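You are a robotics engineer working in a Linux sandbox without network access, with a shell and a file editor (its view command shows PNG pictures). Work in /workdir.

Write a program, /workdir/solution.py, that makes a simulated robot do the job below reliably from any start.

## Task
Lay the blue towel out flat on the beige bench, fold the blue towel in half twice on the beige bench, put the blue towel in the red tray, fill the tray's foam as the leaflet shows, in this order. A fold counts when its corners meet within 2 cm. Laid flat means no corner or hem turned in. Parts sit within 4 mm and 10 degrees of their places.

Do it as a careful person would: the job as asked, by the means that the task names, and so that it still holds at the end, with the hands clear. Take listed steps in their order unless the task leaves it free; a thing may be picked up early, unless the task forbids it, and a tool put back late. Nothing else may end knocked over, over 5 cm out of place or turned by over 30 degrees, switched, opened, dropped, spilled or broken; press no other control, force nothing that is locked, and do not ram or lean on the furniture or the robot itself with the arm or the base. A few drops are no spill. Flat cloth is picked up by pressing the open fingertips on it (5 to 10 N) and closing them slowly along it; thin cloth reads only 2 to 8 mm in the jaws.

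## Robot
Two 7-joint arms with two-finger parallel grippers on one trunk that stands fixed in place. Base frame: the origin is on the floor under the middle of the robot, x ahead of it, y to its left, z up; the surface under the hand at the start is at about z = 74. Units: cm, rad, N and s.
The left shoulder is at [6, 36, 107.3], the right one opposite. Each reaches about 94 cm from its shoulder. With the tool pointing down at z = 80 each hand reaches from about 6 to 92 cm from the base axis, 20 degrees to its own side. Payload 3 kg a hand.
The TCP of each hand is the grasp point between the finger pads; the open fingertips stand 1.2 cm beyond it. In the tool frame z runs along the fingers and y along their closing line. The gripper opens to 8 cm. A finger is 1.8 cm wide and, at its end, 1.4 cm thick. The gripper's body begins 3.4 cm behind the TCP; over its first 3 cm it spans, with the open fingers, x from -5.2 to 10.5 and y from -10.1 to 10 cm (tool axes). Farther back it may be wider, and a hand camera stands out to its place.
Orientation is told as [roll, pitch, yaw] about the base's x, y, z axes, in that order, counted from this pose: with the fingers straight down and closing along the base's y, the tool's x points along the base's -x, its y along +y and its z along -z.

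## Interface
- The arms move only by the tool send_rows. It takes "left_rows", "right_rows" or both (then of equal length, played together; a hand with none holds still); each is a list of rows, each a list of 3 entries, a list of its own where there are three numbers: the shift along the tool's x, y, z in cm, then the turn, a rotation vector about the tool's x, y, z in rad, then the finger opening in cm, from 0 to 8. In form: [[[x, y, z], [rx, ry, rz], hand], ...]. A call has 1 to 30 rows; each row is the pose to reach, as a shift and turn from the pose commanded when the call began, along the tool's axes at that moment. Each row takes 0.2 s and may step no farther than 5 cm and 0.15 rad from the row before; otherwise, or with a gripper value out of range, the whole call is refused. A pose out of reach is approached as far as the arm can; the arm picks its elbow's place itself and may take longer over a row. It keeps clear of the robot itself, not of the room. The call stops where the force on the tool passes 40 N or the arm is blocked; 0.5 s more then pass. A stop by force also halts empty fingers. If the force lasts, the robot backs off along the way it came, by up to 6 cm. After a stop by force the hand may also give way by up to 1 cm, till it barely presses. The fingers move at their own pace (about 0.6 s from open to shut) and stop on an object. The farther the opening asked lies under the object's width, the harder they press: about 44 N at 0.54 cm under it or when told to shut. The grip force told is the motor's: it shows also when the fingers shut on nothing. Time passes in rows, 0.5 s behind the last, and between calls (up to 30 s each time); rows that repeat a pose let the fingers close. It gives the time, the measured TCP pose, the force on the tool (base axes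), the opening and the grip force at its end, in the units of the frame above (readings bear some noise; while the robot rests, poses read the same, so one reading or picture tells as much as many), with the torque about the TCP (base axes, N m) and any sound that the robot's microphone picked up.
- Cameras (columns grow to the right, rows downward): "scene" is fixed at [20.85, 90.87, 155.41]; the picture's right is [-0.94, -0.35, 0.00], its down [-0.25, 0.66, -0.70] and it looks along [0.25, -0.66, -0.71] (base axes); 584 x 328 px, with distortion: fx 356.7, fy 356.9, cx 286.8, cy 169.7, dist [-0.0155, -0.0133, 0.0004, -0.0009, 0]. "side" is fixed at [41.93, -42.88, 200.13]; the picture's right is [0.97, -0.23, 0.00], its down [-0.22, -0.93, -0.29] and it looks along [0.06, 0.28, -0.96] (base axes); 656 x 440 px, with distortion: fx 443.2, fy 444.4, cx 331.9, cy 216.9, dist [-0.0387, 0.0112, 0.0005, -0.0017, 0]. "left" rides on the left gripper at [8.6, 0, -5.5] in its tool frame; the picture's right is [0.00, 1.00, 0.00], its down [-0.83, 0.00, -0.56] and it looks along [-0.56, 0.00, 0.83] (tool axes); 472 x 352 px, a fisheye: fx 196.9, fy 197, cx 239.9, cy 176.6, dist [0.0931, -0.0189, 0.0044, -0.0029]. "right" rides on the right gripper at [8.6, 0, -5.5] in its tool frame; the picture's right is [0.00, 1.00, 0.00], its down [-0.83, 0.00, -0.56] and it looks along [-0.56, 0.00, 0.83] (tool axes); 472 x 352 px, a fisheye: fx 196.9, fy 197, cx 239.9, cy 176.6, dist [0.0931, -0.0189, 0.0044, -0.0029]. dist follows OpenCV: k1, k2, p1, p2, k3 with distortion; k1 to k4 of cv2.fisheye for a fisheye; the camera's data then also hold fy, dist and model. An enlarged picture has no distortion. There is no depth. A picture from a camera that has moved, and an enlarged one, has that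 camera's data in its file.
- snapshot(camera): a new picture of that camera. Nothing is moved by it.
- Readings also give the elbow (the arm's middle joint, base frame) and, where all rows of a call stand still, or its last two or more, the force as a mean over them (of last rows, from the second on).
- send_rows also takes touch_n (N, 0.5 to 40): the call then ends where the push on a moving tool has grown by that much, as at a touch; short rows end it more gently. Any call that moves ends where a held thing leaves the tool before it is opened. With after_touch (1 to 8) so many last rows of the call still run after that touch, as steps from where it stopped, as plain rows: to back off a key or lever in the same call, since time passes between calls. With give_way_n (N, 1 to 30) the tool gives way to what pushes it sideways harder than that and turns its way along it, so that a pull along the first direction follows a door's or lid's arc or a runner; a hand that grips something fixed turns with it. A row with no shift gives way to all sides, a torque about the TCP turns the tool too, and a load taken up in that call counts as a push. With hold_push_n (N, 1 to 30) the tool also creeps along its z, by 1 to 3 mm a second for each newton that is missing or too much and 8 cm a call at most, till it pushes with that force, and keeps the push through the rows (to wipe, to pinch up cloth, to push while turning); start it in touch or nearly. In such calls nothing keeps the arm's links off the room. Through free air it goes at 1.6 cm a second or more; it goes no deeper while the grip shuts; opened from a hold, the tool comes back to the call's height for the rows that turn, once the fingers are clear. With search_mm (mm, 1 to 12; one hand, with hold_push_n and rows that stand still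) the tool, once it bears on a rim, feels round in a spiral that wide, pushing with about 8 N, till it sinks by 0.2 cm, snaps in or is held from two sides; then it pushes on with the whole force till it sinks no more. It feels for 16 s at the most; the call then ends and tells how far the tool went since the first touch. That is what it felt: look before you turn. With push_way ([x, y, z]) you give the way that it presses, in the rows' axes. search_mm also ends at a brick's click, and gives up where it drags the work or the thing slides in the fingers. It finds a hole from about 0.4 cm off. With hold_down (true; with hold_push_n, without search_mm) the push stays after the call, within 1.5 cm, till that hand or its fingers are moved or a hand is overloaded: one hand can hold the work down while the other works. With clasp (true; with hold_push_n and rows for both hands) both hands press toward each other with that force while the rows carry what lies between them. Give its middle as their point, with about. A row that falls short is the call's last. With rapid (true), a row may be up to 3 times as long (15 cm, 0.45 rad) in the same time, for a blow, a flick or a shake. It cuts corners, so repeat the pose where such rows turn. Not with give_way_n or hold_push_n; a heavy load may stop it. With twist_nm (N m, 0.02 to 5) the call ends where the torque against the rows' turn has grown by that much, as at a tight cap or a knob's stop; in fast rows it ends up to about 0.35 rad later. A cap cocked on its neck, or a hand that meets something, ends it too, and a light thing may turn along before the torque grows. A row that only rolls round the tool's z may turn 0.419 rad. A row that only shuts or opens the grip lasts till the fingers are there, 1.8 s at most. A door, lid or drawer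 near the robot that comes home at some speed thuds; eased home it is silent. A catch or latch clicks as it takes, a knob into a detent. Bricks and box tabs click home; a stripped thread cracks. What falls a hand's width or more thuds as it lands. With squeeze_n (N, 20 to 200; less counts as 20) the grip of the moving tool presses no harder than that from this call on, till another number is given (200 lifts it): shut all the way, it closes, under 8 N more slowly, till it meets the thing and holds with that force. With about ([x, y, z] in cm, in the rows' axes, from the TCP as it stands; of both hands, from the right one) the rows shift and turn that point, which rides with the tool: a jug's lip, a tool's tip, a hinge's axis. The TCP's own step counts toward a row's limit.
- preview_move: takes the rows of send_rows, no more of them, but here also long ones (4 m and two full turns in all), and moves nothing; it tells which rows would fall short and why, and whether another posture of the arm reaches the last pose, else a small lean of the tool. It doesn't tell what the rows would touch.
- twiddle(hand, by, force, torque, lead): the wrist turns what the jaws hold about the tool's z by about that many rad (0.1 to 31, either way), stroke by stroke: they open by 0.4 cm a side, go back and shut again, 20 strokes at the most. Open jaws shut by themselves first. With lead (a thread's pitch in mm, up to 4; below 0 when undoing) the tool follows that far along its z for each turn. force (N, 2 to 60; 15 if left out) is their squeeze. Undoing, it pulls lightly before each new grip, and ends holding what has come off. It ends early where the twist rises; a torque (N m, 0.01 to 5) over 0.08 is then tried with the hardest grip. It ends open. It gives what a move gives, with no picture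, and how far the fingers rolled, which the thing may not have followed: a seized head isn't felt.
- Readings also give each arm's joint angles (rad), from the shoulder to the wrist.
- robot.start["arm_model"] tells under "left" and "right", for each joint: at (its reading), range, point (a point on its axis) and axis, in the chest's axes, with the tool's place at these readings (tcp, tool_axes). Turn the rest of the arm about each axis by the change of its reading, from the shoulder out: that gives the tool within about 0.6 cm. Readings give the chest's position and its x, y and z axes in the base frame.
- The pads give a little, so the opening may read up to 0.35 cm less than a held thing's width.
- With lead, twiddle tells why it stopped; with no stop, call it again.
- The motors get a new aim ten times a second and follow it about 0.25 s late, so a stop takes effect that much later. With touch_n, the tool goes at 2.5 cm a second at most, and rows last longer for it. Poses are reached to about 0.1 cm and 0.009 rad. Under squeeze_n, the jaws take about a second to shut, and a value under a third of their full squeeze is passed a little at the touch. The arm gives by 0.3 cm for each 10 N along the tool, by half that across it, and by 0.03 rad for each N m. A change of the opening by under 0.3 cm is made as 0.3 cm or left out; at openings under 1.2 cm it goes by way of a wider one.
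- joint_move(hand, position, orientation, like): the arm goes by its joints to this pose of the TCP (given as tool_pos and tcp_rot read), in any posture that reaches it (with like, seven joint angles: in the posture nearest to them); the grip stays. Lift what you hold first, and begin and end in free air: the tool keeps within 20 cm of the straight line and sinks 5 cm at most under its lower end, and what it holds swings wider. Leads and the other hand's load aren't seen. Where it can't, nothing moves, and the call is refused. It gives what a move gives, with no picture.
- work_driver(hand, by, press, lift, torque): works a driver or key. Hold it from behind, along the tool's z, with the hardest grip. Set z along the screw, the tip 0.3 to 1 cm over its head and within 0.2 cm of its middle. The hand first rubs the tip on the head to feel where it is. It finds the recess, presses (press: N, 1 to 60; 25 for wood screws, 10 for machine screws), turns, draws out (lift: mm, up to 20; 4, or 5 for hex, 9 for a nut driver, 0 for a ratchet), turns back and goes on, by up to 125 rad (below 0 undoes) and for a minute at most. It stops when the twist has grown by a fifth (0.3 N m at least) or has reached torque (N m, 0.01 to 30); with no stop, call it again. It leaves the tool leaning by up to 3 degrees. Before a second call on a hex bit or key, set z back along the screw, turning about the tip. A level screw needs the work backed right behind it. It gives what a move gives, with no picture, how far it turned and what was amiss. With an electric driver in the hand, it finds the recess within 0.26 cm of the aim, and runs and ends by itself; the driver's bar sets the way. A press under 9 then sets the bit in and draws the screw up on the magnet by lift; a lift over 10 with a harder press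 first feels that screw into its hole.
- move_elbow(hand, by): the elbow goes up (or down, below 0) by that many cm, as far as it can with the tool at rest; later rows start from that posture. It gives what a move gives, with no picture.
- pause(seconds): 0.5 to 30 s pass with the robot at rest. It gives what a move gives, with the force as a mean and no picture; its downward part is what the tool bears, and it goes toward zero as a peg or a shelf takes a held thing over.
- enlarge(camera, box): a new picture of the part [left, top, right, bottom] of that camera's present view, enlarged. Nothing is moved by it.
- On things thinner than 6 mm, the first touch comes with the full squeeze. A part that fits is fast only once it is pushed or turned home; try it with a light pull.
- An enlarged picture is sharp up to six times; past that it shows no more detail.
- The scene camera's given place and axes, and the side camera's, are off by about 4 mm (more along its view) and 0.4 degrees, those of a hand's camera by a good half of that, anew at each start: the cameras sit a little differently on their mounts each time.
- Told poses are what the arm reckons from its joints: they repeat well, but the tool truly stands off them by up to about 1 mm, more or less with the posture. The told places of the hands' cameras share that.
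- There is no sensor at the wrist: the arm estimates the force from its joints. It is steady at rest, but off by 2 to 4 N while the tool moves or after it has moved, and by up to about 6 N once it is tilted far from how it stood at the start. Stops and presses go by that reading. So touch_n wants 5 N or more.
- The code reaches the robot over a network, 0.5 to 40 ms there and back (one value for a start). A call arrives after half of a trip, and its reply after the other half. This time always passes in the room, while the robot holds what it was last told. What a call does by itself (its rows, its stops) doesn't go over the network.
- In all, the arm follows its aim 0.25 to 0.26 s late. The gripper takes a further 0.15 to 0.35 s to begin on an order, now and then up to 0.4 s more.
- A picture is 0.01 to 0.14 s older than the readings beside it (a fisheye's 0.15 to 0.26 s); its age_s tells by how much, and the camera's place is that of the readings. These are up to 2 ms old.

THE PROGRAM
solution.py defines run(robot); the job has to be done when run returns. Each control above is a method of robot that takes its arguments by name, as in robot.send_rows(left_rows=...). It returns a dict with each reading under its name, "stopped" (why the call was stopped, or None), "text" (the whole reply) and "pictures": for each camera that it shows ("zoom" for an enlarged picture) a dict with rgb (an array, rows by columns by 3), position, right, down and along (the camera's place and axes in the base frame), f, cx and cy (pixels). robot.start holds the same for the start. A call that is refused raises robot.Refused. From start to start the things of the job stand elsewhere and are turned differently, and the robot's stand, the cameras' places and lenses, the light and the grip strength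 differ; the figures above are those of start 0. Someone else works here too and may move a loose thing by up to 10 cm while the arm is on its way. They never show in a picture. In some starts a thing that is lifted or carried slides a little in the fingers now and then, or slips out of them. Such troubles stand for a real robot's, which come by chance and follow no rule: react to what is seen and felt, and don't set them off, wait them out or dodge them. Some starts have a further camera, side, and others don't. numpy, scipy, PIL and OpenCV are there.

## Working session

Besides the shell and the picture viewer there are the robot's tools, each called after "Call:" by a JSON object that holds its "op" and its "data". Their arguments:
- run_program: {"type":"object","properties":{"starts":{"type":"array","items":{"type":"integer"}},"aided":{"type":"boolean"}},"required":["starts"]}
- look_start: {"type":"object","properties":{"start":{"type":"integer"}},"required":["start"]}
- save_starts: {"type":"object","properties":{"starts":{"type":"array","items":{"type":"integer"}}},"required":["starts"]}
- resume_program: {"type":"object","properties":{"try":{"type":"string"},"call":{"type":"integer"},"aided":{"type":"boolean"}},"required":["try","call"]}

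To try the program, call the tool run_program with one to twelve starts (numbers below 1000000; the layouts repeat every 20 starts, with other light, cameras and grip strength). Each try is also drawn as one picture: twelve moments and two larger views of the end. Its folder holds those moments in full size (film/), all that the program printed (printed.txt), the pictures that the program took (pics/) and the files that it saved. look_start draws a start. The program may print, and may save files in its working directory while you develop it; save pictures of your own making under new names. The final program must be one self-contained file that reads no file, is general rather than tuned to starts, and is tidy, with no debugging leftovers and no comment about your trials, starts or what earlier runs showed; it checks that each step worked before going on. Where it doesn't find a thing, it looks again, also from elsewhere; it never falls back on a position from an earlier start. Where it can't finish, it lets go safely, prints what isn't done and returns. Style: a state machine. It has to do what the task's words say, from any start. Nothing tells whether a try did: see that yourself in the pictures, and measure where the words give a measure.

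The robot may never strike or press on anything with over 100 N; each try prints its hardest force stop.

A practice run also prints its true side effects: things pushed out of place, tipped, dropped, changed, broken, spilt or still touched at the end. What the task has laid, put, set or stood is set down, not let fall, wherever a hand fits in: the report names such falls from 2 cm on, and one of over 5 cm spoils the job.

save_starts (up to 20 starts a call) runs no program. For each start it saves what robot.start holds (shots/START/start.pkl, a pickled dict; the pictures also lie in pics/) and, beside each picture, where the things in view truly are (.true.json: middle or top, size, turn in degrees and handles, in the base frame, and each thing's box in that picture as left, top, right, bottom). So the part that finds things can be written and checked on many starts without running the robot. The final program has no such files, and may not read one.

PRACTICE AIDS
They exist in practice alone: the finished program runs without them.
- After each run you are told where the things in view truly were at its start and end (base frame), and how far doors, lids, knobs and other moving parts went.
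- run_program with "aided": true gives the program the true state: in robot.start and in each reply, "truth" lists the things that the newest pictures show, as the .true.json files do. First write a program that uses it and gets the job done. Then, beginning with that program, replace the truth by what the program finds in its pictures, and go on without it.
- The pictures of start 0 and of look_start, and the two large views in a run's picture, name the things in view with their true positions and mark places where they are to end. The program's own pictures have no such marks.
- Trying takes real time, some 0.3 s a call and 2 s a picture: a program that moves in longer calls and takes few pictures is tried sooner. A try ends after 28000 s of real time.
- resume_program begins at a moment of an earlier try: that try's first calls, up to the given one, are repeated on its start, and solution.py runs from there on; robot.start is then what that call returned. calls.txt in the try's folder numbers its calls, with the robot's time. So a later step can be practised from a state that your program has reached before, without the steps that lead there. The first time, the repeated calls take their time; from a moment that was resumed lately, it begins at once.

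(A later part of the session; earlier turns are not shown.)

View /workdir/tmp/a.png

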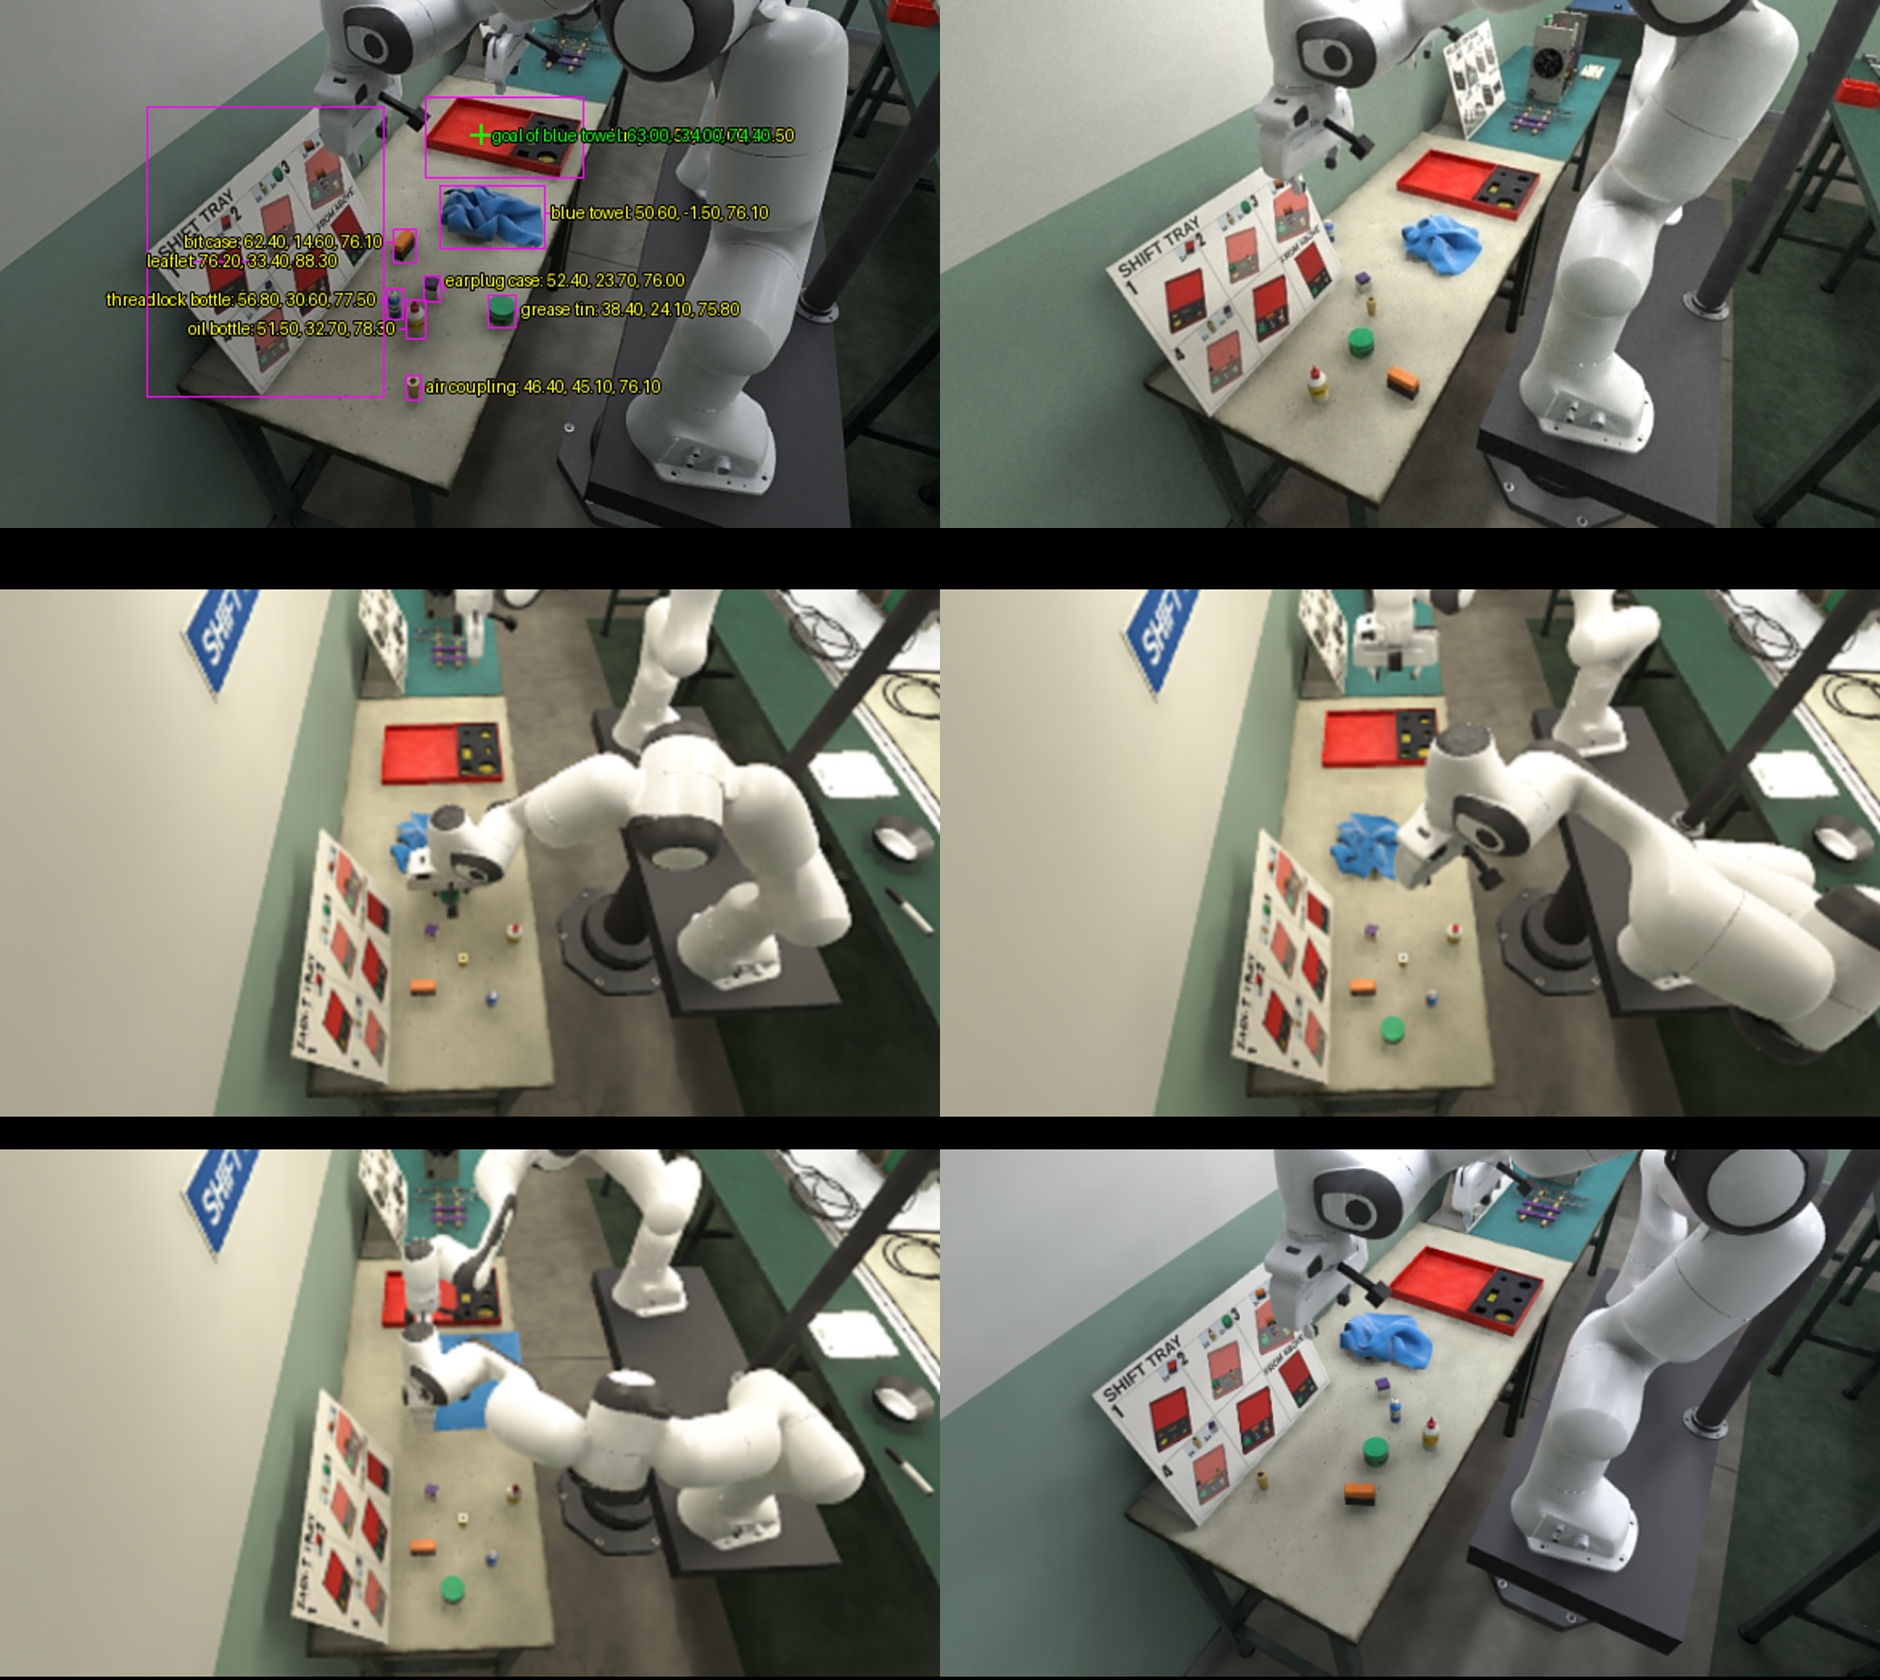

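```bash
cd /workdir; wc -l src/*; cat src/0_base.py src/1_see.py
```

```text
  162 src/0_base.py
  165 src/1_see.py
  169 src/2_rig.py
  327 src/3_parts.py
  443 src/4_towel.py
  201 src/5_job.py
 1467 total
"""Spreads and folds the blue towel, stows it in the red tray and fills the tray's foam."""
import re
from collections import Counter
from contextlib import suppress
from dataclasses import dataclass
from itertools import product
from typing import Callable

import cv2
import numpy as np
from scipy.ndimage import gaussian_filter1d, map_coordinates
from scipy.optimize import least_squares
from scipy.spatial.transform import Rotation

HANDS = ("left", "right")
SIGN = {"left": 1.0, "right": -1.0}
SHOULDER = {"left": np.array([6.0, 36.0, 107.3]), "right": np.array([6.0, -36.0, 107.3])}
DOWN = np.diag([-1.0, 1.0, -1.0])
BENCH_Z, POCKET_Z, FOAM_Z = 74.0, 74.5, 76.26
TOWEL_SIDE = 33.3


class Setback(Exception):
    """A step did not come off; the state machine decides how to go on."""


def need(condition, complaint):
    if not condition:
        raise Setback(complaint)


# ---------------------------------------------------------------- geometry

def vec(*values):
    return np.array(values, float)


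AHEAD, LEFT = vec(1, 0), vec(0, 1)


def norm(v):
    return np.linalg.norm(v, axis=-1)


def unit(v):
    return np.asarray(v, float) / (norm(v)[..., None] + 1e-12)


def perp(v):
    return vec(-v[1], v[0])


def heading(v):
    return float(np.arctan2(v[1], v[0]))


def towards(angle):
    return vec(np.cos(angle), np.sin(angle))


def wrap(angle, period=2 * np.pi):
    return (angle + period / 2) % period - period / 2


def bearing(hand, xy):
    return heading(np.asarray(xy)[:2] - SHOULDER[hand][:2])


def grid(*ranges):
    return np.stack(np.meshgrid(*ranges, indexing="ij"), -1)


def posed(points, pose):
    """Points of a thing that stands at pose [x, y, z, yaw]."""
    c, s = towards(pose[3])
    return np.asarray(points) @ np.array([[c, s, 0], [-s, c, 0], [0, 0, 1]]) + pose[:3]


def box_distance(offsets, half):
    """Signed distance from a box about the origin."""
    out = np.abs(offsets) - half
    return norm(np.maximum(out, 0)) + np.minimum(out.max(-1), 0)


def frame(yaw, lean=(0.0, 0.0)):
    """Tool axes: fingers down, turned by yaw, then leant by a level rotation vector."""
    turn = Rotation.from_rotvec([lean[0], lean[1], 0]) * Rotation.from_rotvec([0, 0, yaw])
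    return turn.as_matrix() @ DOWN


def leaning(side, angle):
    """The lean that takes the gripper's body toward a side."""
    return perp(unit(side)) * angle


def way(xy=None, z=None, yaw=None, lean=None, grip=None):
    """A waypoint [x, y, z, yaw, lean x, lean y, opening]; what is left out stays as it is."""
    blank = (np.nan, np.nan)
    parts = (*(blank if xy is None else xy[:2]), z, yaw, *(blank if lean is None else lean), grip)
    return np.array([np.nan if v is None else v for v in parts], float)


def filled(waypoint, before):
    return np.where(np.isnan(waypoint), before, waypoint)


def turned(*profile):
    """Points on a body of revolution, from (height, radius) pairs."""
    return np.array([[*(r * towards(a)), z] for z, r in profile for a in np.arange(32) * np.pi / 16])


def boxed(*profile):
    """Points round a block, from (height, half length, half width)."""
    steps = np.linspace(-1, 1, 5 + int(1.5 * profile[0][1]))
    rim = [(i, j) for i in steps for j in steps if 1 in (abs(i), abs(j))]
    return np.array([[i * a, j * b, z] for z, a, b in profile for i, j in rim])


COMPASS = np.array([towards(a) for a in np.arange(24) * np.pi / 12]).T


# ---------------------------------------------------------------- the things of the job

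@dataclass(eq=False)
class Part:
    name: str
    colour: Callable        # which tints belong to its coloured portion
    marker: np.ndarray      # points on that portion
    body: np.ndarray        # points on all of it
    waist: float            # the height up to which its sides are straight
    pocket: tuple           # its place in the tray: x, y, yaw
    hole: tuple             # the pocket's radius, or its half length and half width
    period: float = 0.0     # the turn after which it looks the same; 0 if it is round

    def width(self, twist=0.0):
        return 2 * (self.body[:, :2] @ perp(towards(twist))).max()

    @property
    def height(self):
        return self.body[:, 2].max()


OIL = Part("oil bottle", lambda u, v, w: (u > 0.6) & (v > -0.15), turned((5.95, 0.74), (7.07, 0.74), (8.6, 0.1)),
           turned((0, 1.58), (2.5, 1.58), (5, 1.58), (7.1, 0.74), (8, 0.3), (8.6, 0.1)), 5.0, (-13.5, -7.5, 0), (1.67,))
TIN = Part("grease tin", lambda u, v, w: (u < -0.62) & (v < 0.05), turned((2.8, 2.4), (3.6, 2.4)),
           turned((0, 2.35), (2.5, 2.4), (3.6, 2.4)), 3.6, (-13.0, 7.0, 0), (2.45,))
BITS = Part("bit case", lambda u, v, w: (u > 0.3) & (v < -0.25), boxed((2.42, 2.6, 1.0), (4.05, 2.6, 1.0), (4.2, 2.45, 0.85)),
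            boxed((0, 2.65, 1.08), (2.5, 2.65, 1.08), (4.2, 2.65, 1.08)), 4.1, (-7.5, 0.53, np.pi / 2), (2.76, 1.19), np.pi)
LOCK = Part("threadlock bottle", lambda u, v, w: (u < -0.3) & (v > 0.42), turned((3.95, 1.15), (4.03, 1.15)),
            turned((0, 1.15), (2, 1.15), (4, 1.15), (5.8, 0.7), (7.1, 0.15)), 4.0, (-14.0, -0.37, 0), (1.22,))
COUPLING = Part("air coupling", lambda u, v, w: w < 0.72, turned((4.2, 0.6)),
                turned((0, 0.8), (2.5, 1.03), (4.2, 1.03)), 4.1, (-7.5, -7.5, 0), (0.93,))
PLUGS = Part("earplug case", lambda u, v, w: (u > 0) & (u < 0.5) & (v > 0.3), boxed((2.82, 1.19, 1.19), (3.85, 1.19, 1.19), (4, 1.04, 1.04)),
             boxed((0, 1.28, 1.28), (2.5, 1.28, 1.28), (4, 1.28, 1.28)), 3.9, (-7.2, 8.0, 0), (1.39, 1.39), np.pi / 2)
LEAFLET_ORDER = (OIL, TIN, BITS, LOCK, COUPLING, PLUGS)
TRAY = boxed((0, 17.5, 11.5), (3, 17.5, 11.5))
COMPARTMENT = vec(6.5, 0, 0.4)
LEAFLET = np.array([[10.2 * up, along, 28.7 * up] for up in np.linspace(0, 1, 20) for along in np.linspace(0, 42, 22)])


def pocket_of(part, tray):
    return vec(*posed([*part.pocket[:2], POCKET_Z - BENCH_Z], tray), tray[3] + part.pocket[2])
# ---------------------------------------------------------------- seeing

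def project(cam, points):
    """Pixels of base-frame points in a picture."""
    d = np.asarray(points, float) - cam["position"]
    x, y, z = d @ cam["right"], d @ cam["down"], d @ cam["along"]
    if cam.get("model") == "fisheye":
        r = np.hypot(x, y) + 1e-9
        t = np.arctan2(r, z)
        scale = t * np.polyval([*cam["dist"][3::-1], 1], t * t) / r
    else:
        scale = 1 / np.maximum(z, 1e-3)
    return np.stack([cam["f"] * x * scale + cam["cx"], cam.get("fy", cam["f"]) * y * scale + cam["cy"]], -1)


class TopView:
    """A picture redrawn as a map of a level plane: columns run along x, rows along y."""

    def __init__(self, cam, centre, half, z=BENCH_Z, res=0.1):
        half = np.broadcast_to(half, 2)
        self.eye, self.origin, self.z, self.res = vec(*cam["position"]), vec(*centre[:2]) - half, z, res
        self.xy = np.stack(np.meshgrid(*(o + np.arange(0, 2 * h, res) for o, h in zip(self.origin, half))), -1)
        uv = project(cam, np.dstack([self.xy, np.full(self.xy.shape[:2], z)])).astype(np.float32)
        self.seen = ((uv > 0) & (uv < np.array(cam["rgb"].shape[1::-1]) - 1)).all(-1)
        smooth = cv2.GaussianBlur(cam["rgb"].astype(np.float32), (0, 0), 0.8)
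        self.rgb = cv2.remap(smooth, uv[..., 0], uv[..., 1], cv2.INTER_LINEAR)

    def place(self, pixels):
        return self.origin + np.asarray(pixels, float) * self.res

    def cast(self, points):
        """Where points in space show on the map."""
        d = np.asarray(points, float) - self.eye
        return self.eye[:2] + d[..., :2] * (self.z - self.eye[2]) / np.minimum(d[..., 2:], -1.0)

    def sample(self, image, points):
        pixels = (self.cast(points) - self.origin) / self.res
        return map_coordinates(image, [pixels[..., 1], pixels[..., 0]], order=1, mode="nearest")

    def silhouette(self, points, margin=0.0):
        pixels = np.clip((self.cast(points) - self.origin) / self.res, -9999, 9999).astype(np.int32)
        mask, hull = np.zeros(self.seen.shape, np.uint8), cv2.convexHull(pixels)
        cv2.fillConvexPoly(mask, hull, 1)
        cv2.polylines(mask, [hull], True, 1, 1 + int(2 * margin / self.res))
        return mask > 0

    def tint(self, paper):
        """Redness and blueness beside the bench's own colour, and brightness beside the pixel's surroundings."""
        c = self.rgb / paper + 0.08
        around = cv2.morphologyEx(c.max(-1), cv2.MORPH_CLOSE, np.ones((int(1.7 / self.res) | 1,) * 2))
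        return np.log(c[..., 0] / c[..., 1]), np.log(c[..., 2] / c[..., 1]), c.max(-1) / around

    def patches(self, mask, least, speck=0.0, gap=0.0):
        """The rims of a mask's patches of at least that area, largest first."""
        mask = (mask & self.seen).astype(np.uint8)
        for operation, size in ((cv2.MORPH_OPEN, speck), (cv2.MORPH_CLOSE, gap)):
            kernel = cv2.getStructuringElement(cv2.MORPH_ELLIPSE, (int(size / self.res) | 1,) * 2)
            mask = cv2.morphologyEx(mask, operation, kernel)
        rims = sorted(cv2.findContours(mask, cv2.RETR_LIST, cv2.CHAIN_APPROX_NONE)[0], key=cv2.contourArea)
        return [self.place(rim[:, 0]) for rim in rims[::-1] if cv2.contourArea(rim) * self.res ** 2 > least]

    def match(self, rim, shape, z, yaws):
        """The pose at height z in which a shape best fills a rim, and the mean misfit."""
        reach = (rim @ COMPASS).max(0) + self.res / 2
        level = z + shape[:, 2].mean()
        scale = (self.eye[2] - level) / (self.eye[2] - self.z)
        guess = self.eye[:2] + (rim.mean(0) - self.eye[:2]) * scale

        def misfit(p):
            return ((self.cast(posed(shape, vec(p[0], p[1], z, p[2]))) @ COMPASS).max(0) - reach) * scale

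        yaw = min(yaws, key=lambda a: misfit([*guess, a]).std())
        fit = least_squares(lambda p: np.r_[misfit(p), 0.02 * (p[2] - yaw)], [*guess, yaw],
                            loss="soft_l1", f_scale=0.05, max_nfev=30)
        return vec(fit.x[0], fit.x[1], z, fit.x[2]), np.abs(fit.fun).mean()


def bench_colour(view):
    palest = view.rgb.min(-1)
    low, high = np.percentile(palest[view.seen], [60, 80])
    return np.median(view.rgb[view.seen & (palest >= low) & (palest <= high)], 0)


def is_towel(u, v, w):
    return (u < -0.25) & (v > 0.22)


def is_tray(u, v, w):
    return (u > 0.45) & (v > -0.3)


def is_brass(u, v, w):
    return (u > -0.05) & (u < 0.3) & (v < -0.11) & (w > 0.7)


def rises(view, shade, lines, across):
    """How much a shade rises across each of the lines."""
    rise = view.sample(shade, lines + across) - view.sample(shade, lines - across)
    return 0.7 * np.median(rise, -1) + 0.3 * rise.mean(-1)


def find_edge(view, paper, farthest, depth, ys):
    """The x of the bench's front edge."""
    shade, xs = np.clip((view.rgb / paper).max(-1), 0.5, 1.0), farthest - np.arange(0, depth, 0.05)
    return xs[rises(view, shade, grid(xs, ys, [BENCH_Z])[:, :, 0], vec(0.2, 0, 0)).argmax()]


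def find_bench(view, paper, tray):
    """The bench's front edge, its left end and the pose of the leaflet's lower right corner."""
    edge = find_edge(view, paper, tray[0] - 16, 15, tray[1] + np.arange(45, 75))
    shade, ys = np.clip((view.rgb / paper).max(-1), 0.57, 1.0), tray[1] + np.arange(60, 105, 0.1)
    lines = grid(edge + np.arange(2, 22), ys, [BENCH_Z])[:, :, 0].swapaxes(0, 1)
    end = ys[rises(view, shade, lines, vec(0, -0.4, 0)).argmax()]
    v = view.tint(paper)[1]
    shade = np.clip(v, 0, 0.07) * (v < 0.2)
    feet = grid(edge + np.arange(20, 44, 0.2), [end - 25], [BENCH_Z], np.arange(-0.25, 0.25, 0.01)).reshape(-1, 4)
    line = np.outer(np.arange(-15, 10, 0.5), [0, 1, 0])
    foot = feet[rises(view, shade, np.array([posed(line, f) for f in feet]), vec(0.35, 0, 0)).argmax()]
    margin = posed(grid([0.6], np.arange(0, -36, -0.2), [0])[0, :, 0], foot)
    corner = margin[np.cumsum(view.sample(shade, margin) - 0.035).argmax()]
    return edge, end, vec(corner[0] - 0.6, corner[1], BENCH_Z, foot[3])


def find_parts(view, paper, hidden, floors):
    """Poses of the upright parts that a view shows; floors gives the height to look for each at."""
    tint, found, hidden = view.tint(paper), {}, hidden.copy()
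    for part in sorted(floors, key=lambda p: (p is COUPLING, p is not OIL)):
        yaws = np.arange(0, part.period, 0.26) if part.period else [0.0]
        rims = view.patches(part.colour(*tint) & ~hidden, 0.6, speck=0.25, gap=0.1 if part is COUPLING else 0.4)
        fits = [view.match(rim, part.marker, floors[part], yaws) for rim in rims if np.ptp(rim, axis=0).max() < 12]
        if part is COUPLING:
            fits = [fit for fit in fits if is_brass(*(view.sample(c, posed(turned((4.2, 0.85)), fit[0])) for c in tint)).mean() > 0.6]
        pose, misfit = min(fits, key=lambda fit: fit[1], default=(None, np.inf))
        if misfit < 0.1 + 0.004 * (view.eye[2] - BENCH_Z):
            found[part] = pose
            hidden |= view.silhouette(posed(part.body, pose), 0.3)
        globals().get('DBG', lambda *a: 0)(part, pose, misfit)
    return found


def pocket_distance(part, xy, tray):
    """Signed distance of level points from a pocket's wall."""
    pocket = pocket_of(part, tray)
    along = towards(pocket[3])
    offsets = (xy - pocket[:2]) @ np.array([along, perp(along)]).T
    return box_distance(offsets, part.hole) if part.period else norm(offsets) - part.hole[0]


def pocket_rays(view, tray, parts):
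    """For each empty pocket in view, the sight lines that graze what shows of its yellow floor."""
    yellow = view.rgb[..., :2].min(-1) - view.rgb[..., 2]
    rays = {}
    for part in parts:
        near = (pocket_distance(part, view.xy, tray) < 0.8) & view.seen
        floor = yellow[near & (yellow > 12)]
        if floor.size * view.res ** 2 > 0.4:
            for rim in view.patches(near & (yellow > 0.45 * np.median(floor)), 0.3)[:1]:
                rays[part] = np.c_[rim, np.full(len(rim), view.z)][::2] - view.eye
    return rays


def pocket_misfit(eye, rays, tray):
    """How far such sight lines miss their pocket's rim or the foot of its wall."""
    return np.concatenate([np.maximum(*(pocket_distance(part, (eye + r * (z - eye[2]) / r[:, 2:])[:, :2], tray)
                                        for z in (FOAM_Z, POCKET_Z))) for part, r in rays.items()])
```

```bash
cd /workdir; cat src/2_rig.py
```

```text
# ---------------------------------------------------------------- the arms

class Rig:
    """The two arms, moved through waypoints in the base frame."""

    def __init__(self, robot):
        self.robot = robot
        self.pos, self.axes, self.aim, self.width, self.force, self.joints = {}, {}, {}, {}, {}, {}
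        self.mount, self.text = {}, ""
        self.read(robot.start)
        for h in HANDS:
            self.aim[h] = self.measured(h, min(8.0, self.width[h]))
            cam, back = dict(robot.start["pictures"][h]), self.axes[h].T
            cam["position"] = back @ (cam["position"] - self.pos[h])
            cam.update({k: back @ cam[k] for k in ("right", "down", "along")})
            self.mount[h] = cam
        self.trim = {h: np.zeros(6) for h in HANDS}

    def read(self, reply):
        self.text = reply.get("text", "")
        for h in HANDS:
            self.pos[h] = vec(*reply[h + "_tool_pos"])
            self.axes[h] = Rotation.from_euler("xyz", reply[h + "_tcp_rot"]).as_matrix() @ DOWN
            self.width[h] = reply[h + "_gripper_width"]
            self.force[h] = vec(*reply.get(h + "_mean force", reply[h + "_ft_force"]))
            self.joints[h] = vec(*reply[h + "_joint angles"])

    def measured(self, hand, grip, about=None):
        """Where a hand is, as a waypoint; of the yaws that fit, the one nearest to about or to the wrist's turn."""
        along = self.axes[hand][:, 2]
        lean = unit(vec(along[1], -along[0])) * np.arccos(np.clip(-along[2], -1, 1))
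        yaw = heading((frame(0, lean) @ DOWN).T @ self.axes[hand] @ DOWN[:, 0])
        if about is None:
            about = bearing(hand, self.pos[hand]) + SIGN[hand] * self.joints[hand][6]
        return vec(*self.pos[hand], about + wrap(yaw - about), *lean, grip)

    def rows(self, paths, step, turn):
        """Poses in small steps through each hand's waypoints, the hands keeping time."""
        paths = {h: list(np.atleast_2d(w)) for h, w in paths.items()}
        rows = {h: [self.aim[h]] for h in paths}
        for i in range(max(map(len, paths.values()))):
            goals = {h: filled(w[min(i, len(w) - 1)], rows[h][-1]) for h, w in paths.items()}
            count = max(max(norm(d[:3]) / step, np.hypot(d[3], norm(d[4:6])) / turn + 0.05)
                        for d in (goals[h] - rows[h][-1] for h in paths))
            for h in paths:
                line = np.linspace(rows[h][-1], goals[h], int(np.ceil(count)) + 1)[1:]
                line[:, 6] = goals[h][6]
                rows[h].extend(line)
        return {h: poses[1:] for h, poses in rows.items()}

    def feasible(self, **paths):
        """Whether the arms could run through waypoints without falling short."""
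        rows = {h + "_rows": self.relative(h, poses) for h, poses in self.rows(paths, 10, 0.5).items()}
        self.preview = self.robot.preview_move(**rows)["text"]
        return "fall short" not in self.preview

    def attempt(self, step=4.5, turn=0.145, hold=0, options=None, **paths):
        """Runs the hands through their waypoints, together; tells whether they got to the last."""
        rows = {h: poses + poses[-1:] * hold for h, poses in self.rows(paths, step, turn).items()}
        return all(self.send({h: rows[h][first:first + 30] for h in paths}, options or {})
                   for first in range(0, len(next(iter(rows.values()))), 30))

    def move(self, **arguments):
        need(self.attempt(**arguments), "a move was cut short")

    def rub(self, step=4.5, hold=0, options=None, **paths):
        """Runs a short, light move in touch with the bench, going on from where a passing jolt stopped it."""
        rows = {h: poses + poses[-1:] * hold for h, poses in self.rows(paths, step, 0.145).items()}
        for _ in range(4):
            if self.attempt(options=options, **rows):
                return
            stop = re.search(r"stopped in row (\d+)", self.text)
            if not stop or max(norm(self.force[h]) for h in rows) > 25:
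                return
            rows = {h: poses[min(int(stop[1]), len(poses)) - 1:] for h, poses in rows.items()}

    def send(self, poses, options):
        reply = self.robot.send_rows(**{h + "_rows": self.relative(h, p) for h, p in poses.items()}, **options)
        self.read(reply)
        cut = reply["stopped"] or "approached as far" in reply["text"]
        for h, p in poses.items():
            self.aim[h] = self.measured(h, p[-1][6]) if cut or "hold_push_n" in options else p[-1]
        return not cut

    def relative(self, hand, poses):
        aim = self.aim[hand]
        back = frame(aim[3], aim[4:6]).T
        return [[(back @ (p[:3] - aim[:3])).tolist(),
                 Rotation.from_matrix(back @ frame(p[3], p[4:6])).as_rotvec().tolist(), float(p[6])] for p in poses]

    def fingers(self, options=None, **openings):
        """Rows that only work the grippers."""
        return self.attempt(options=options, **{h: [way(grip=g) for g in np.atleast_1d(gs)] for h, gs in openings.items()})

    def posture(self, hand, goal, like):
        """Takes a hand to a waypoint with its joints near the given ones."""
        angles = Rotation.from_matrix(frame(goal[3], goal[4:6]) @ DOWN).as_euler("xyz")
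        self.read(self.robot.joint_move(hand=hand, position=goal[:3].tolist(), orientation=angles.tolist(), like=list(like)))
        self.aim[hand] = self.measured(hand, self.aim[hand][6], goal[3])

    def trimmed(self, hand, cam, trim):
        """A hand's picture with its camera's place corrected by a shift and a turn in the tool's axes."""
        axes = self.axes[hand]
        turn = Rotation.from_rotvec(axes @ trim[3:]).as_matrix()
        return dict(cam, position=cam["position"] + axes @ trim[:3], **{k: turn @ cam[k] for k in ("right", "down", "along")})

    def shoot(self, hand, centre, half, z=BENCH_Z):
        """An enlarged picture of a patch of a level plane, from a hand's camera."""
        hx, hy = np.broadcast_to(half, 2)
        patch = grid(centre[0] + vec(-hx, 0, hx), centre[1] + vec(-hy, 0, hy), [z]).reshape(-1, 3)
        uv = project(self.mount[hand], (patch - self.pos[hand]) @ self.axes[hand])
        size = np.array(self.mount[hand]["rgb"].shape[1::-1])
        low = np.clip(uv.min(0), 0, size - 20)
        high = np.clip(uv.max(0), low + 20, size)
        cam = self.robot.enlarge(camera=hand, box=[int(v) for v in (*low, *high)])["pictures"]["zoom"]
        return self.trimmed(hand, cam, self.trim[hand])

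    def look(self, hand, centre, half, z=BENCH_Z, res=0.1):
        return TopView(self.shoot(hand, centre, half, z), centre, np.add(half, 2), z, res)

    def overhead(self, hand, xy, height, pitch=0.3):
        """The waypoint that puts a hand's camera over xy, or as near to that as it reaches."""
        p = vec(xy[0], xy[1], height) - frame(0, (0, pitch)) @ self.mount[hand]["position"]
        pose = way(p, p[2], 0, (0, pitch), 8)
        while norm(stretch_of(hand, pose)) > 70:
            pose[:2] += unit(SHOULDER[hand][:2] - pose[:2])
            pose[5] = max(pose[5] - 0.03, 0)
        return pose


def room(pose, obstacles):
    """The least distance between the gripper, at a waypoint, and some points."""
    q, gap = (obstacles - pose[:3]) @ frame(pose[3], pose[4:6]), pose[6] / 2
    boxes = (((2.65, 0, -13.4), (7.85, 10.1, 10)), ((0, 0, -2.1), (1.1, gap + 2.6, 1.3)), ((0, 0, 0.2), (0.9, gap + 1.5, 1.0)))
    return min(box_distance(q - middle, half).min(initial=20) for middle, half in boxes)


def shell(pose):
    """Points on the gripper's body at a waypoint."""
    return grid(np.linspace(-5.2, 10.5, 5), np.linspace(-10, 10, 7), [-3.4, -8, -13]).reshape(-1, 3) @ frame(pose[3], pose[4:6]).T + pose[:3]


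def stretch_of(hand, pose):
    """From an arm's shoulder to its wrist, at a waypoint."""
    along, back = frame(pose[3], pose[4:6])[:, 2], SHOULDER[hand] - pose[:3]
    return 8.8 * unit(back - along * (back @ along)) - 21.1 * along - back


def in_reach(hand, pose, least=24, homeward=None):
    """A waypoint, leant as much as it takes for the arm to be neither at full stretch nor folded up."""
    pose, homeward = pose.copy(), SHOULDER[hand][:2] - pose[:2] if homeward is None else homeward
    for _ in range(20):
        span = norm(stretch_of(hand, pose))
        if least < span < 71.3:
            break
        pose[4:6] += leaning(homeward, 0.04 if span > 50 else -0.04)
    return pose


def strain(hand, pose):
    """A penalty for a waypoint near the limits of an arm with its elbow up."""
    stretch, level = stretch_of(hand, pose), pose[3] - bearing(hand, pose)
    span, length = norm(stretch[:2]), norm(stretch)
    dip = 0.21 + np.arccos(min((length ** 2 + 475) / (78.6 * length), 1)) - np.arctan2(stretch[2], span)
    forearm = vec(*unit(stretch[:2]) * np.cos(dip), -np.sin(dip)) @ frame(pose[3], pose[4:6])
    roll = wrap(np.arctan2(-forearm[1], -forearm[0]) - level)
    turn, bend = SIGN[hand] * (level + wrap(roll, np.pi)), np.arccos(forearm[2]) * np.cos(roll)
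    return (0.05 * abs(turn) + 20 * max(0, turn - 1.7, -3.3 - turn) + 12 * max(0, 0.15 - bend)
            + 0.3 * max(0, 24 - span) + 2 * max(0, length - 69))
```

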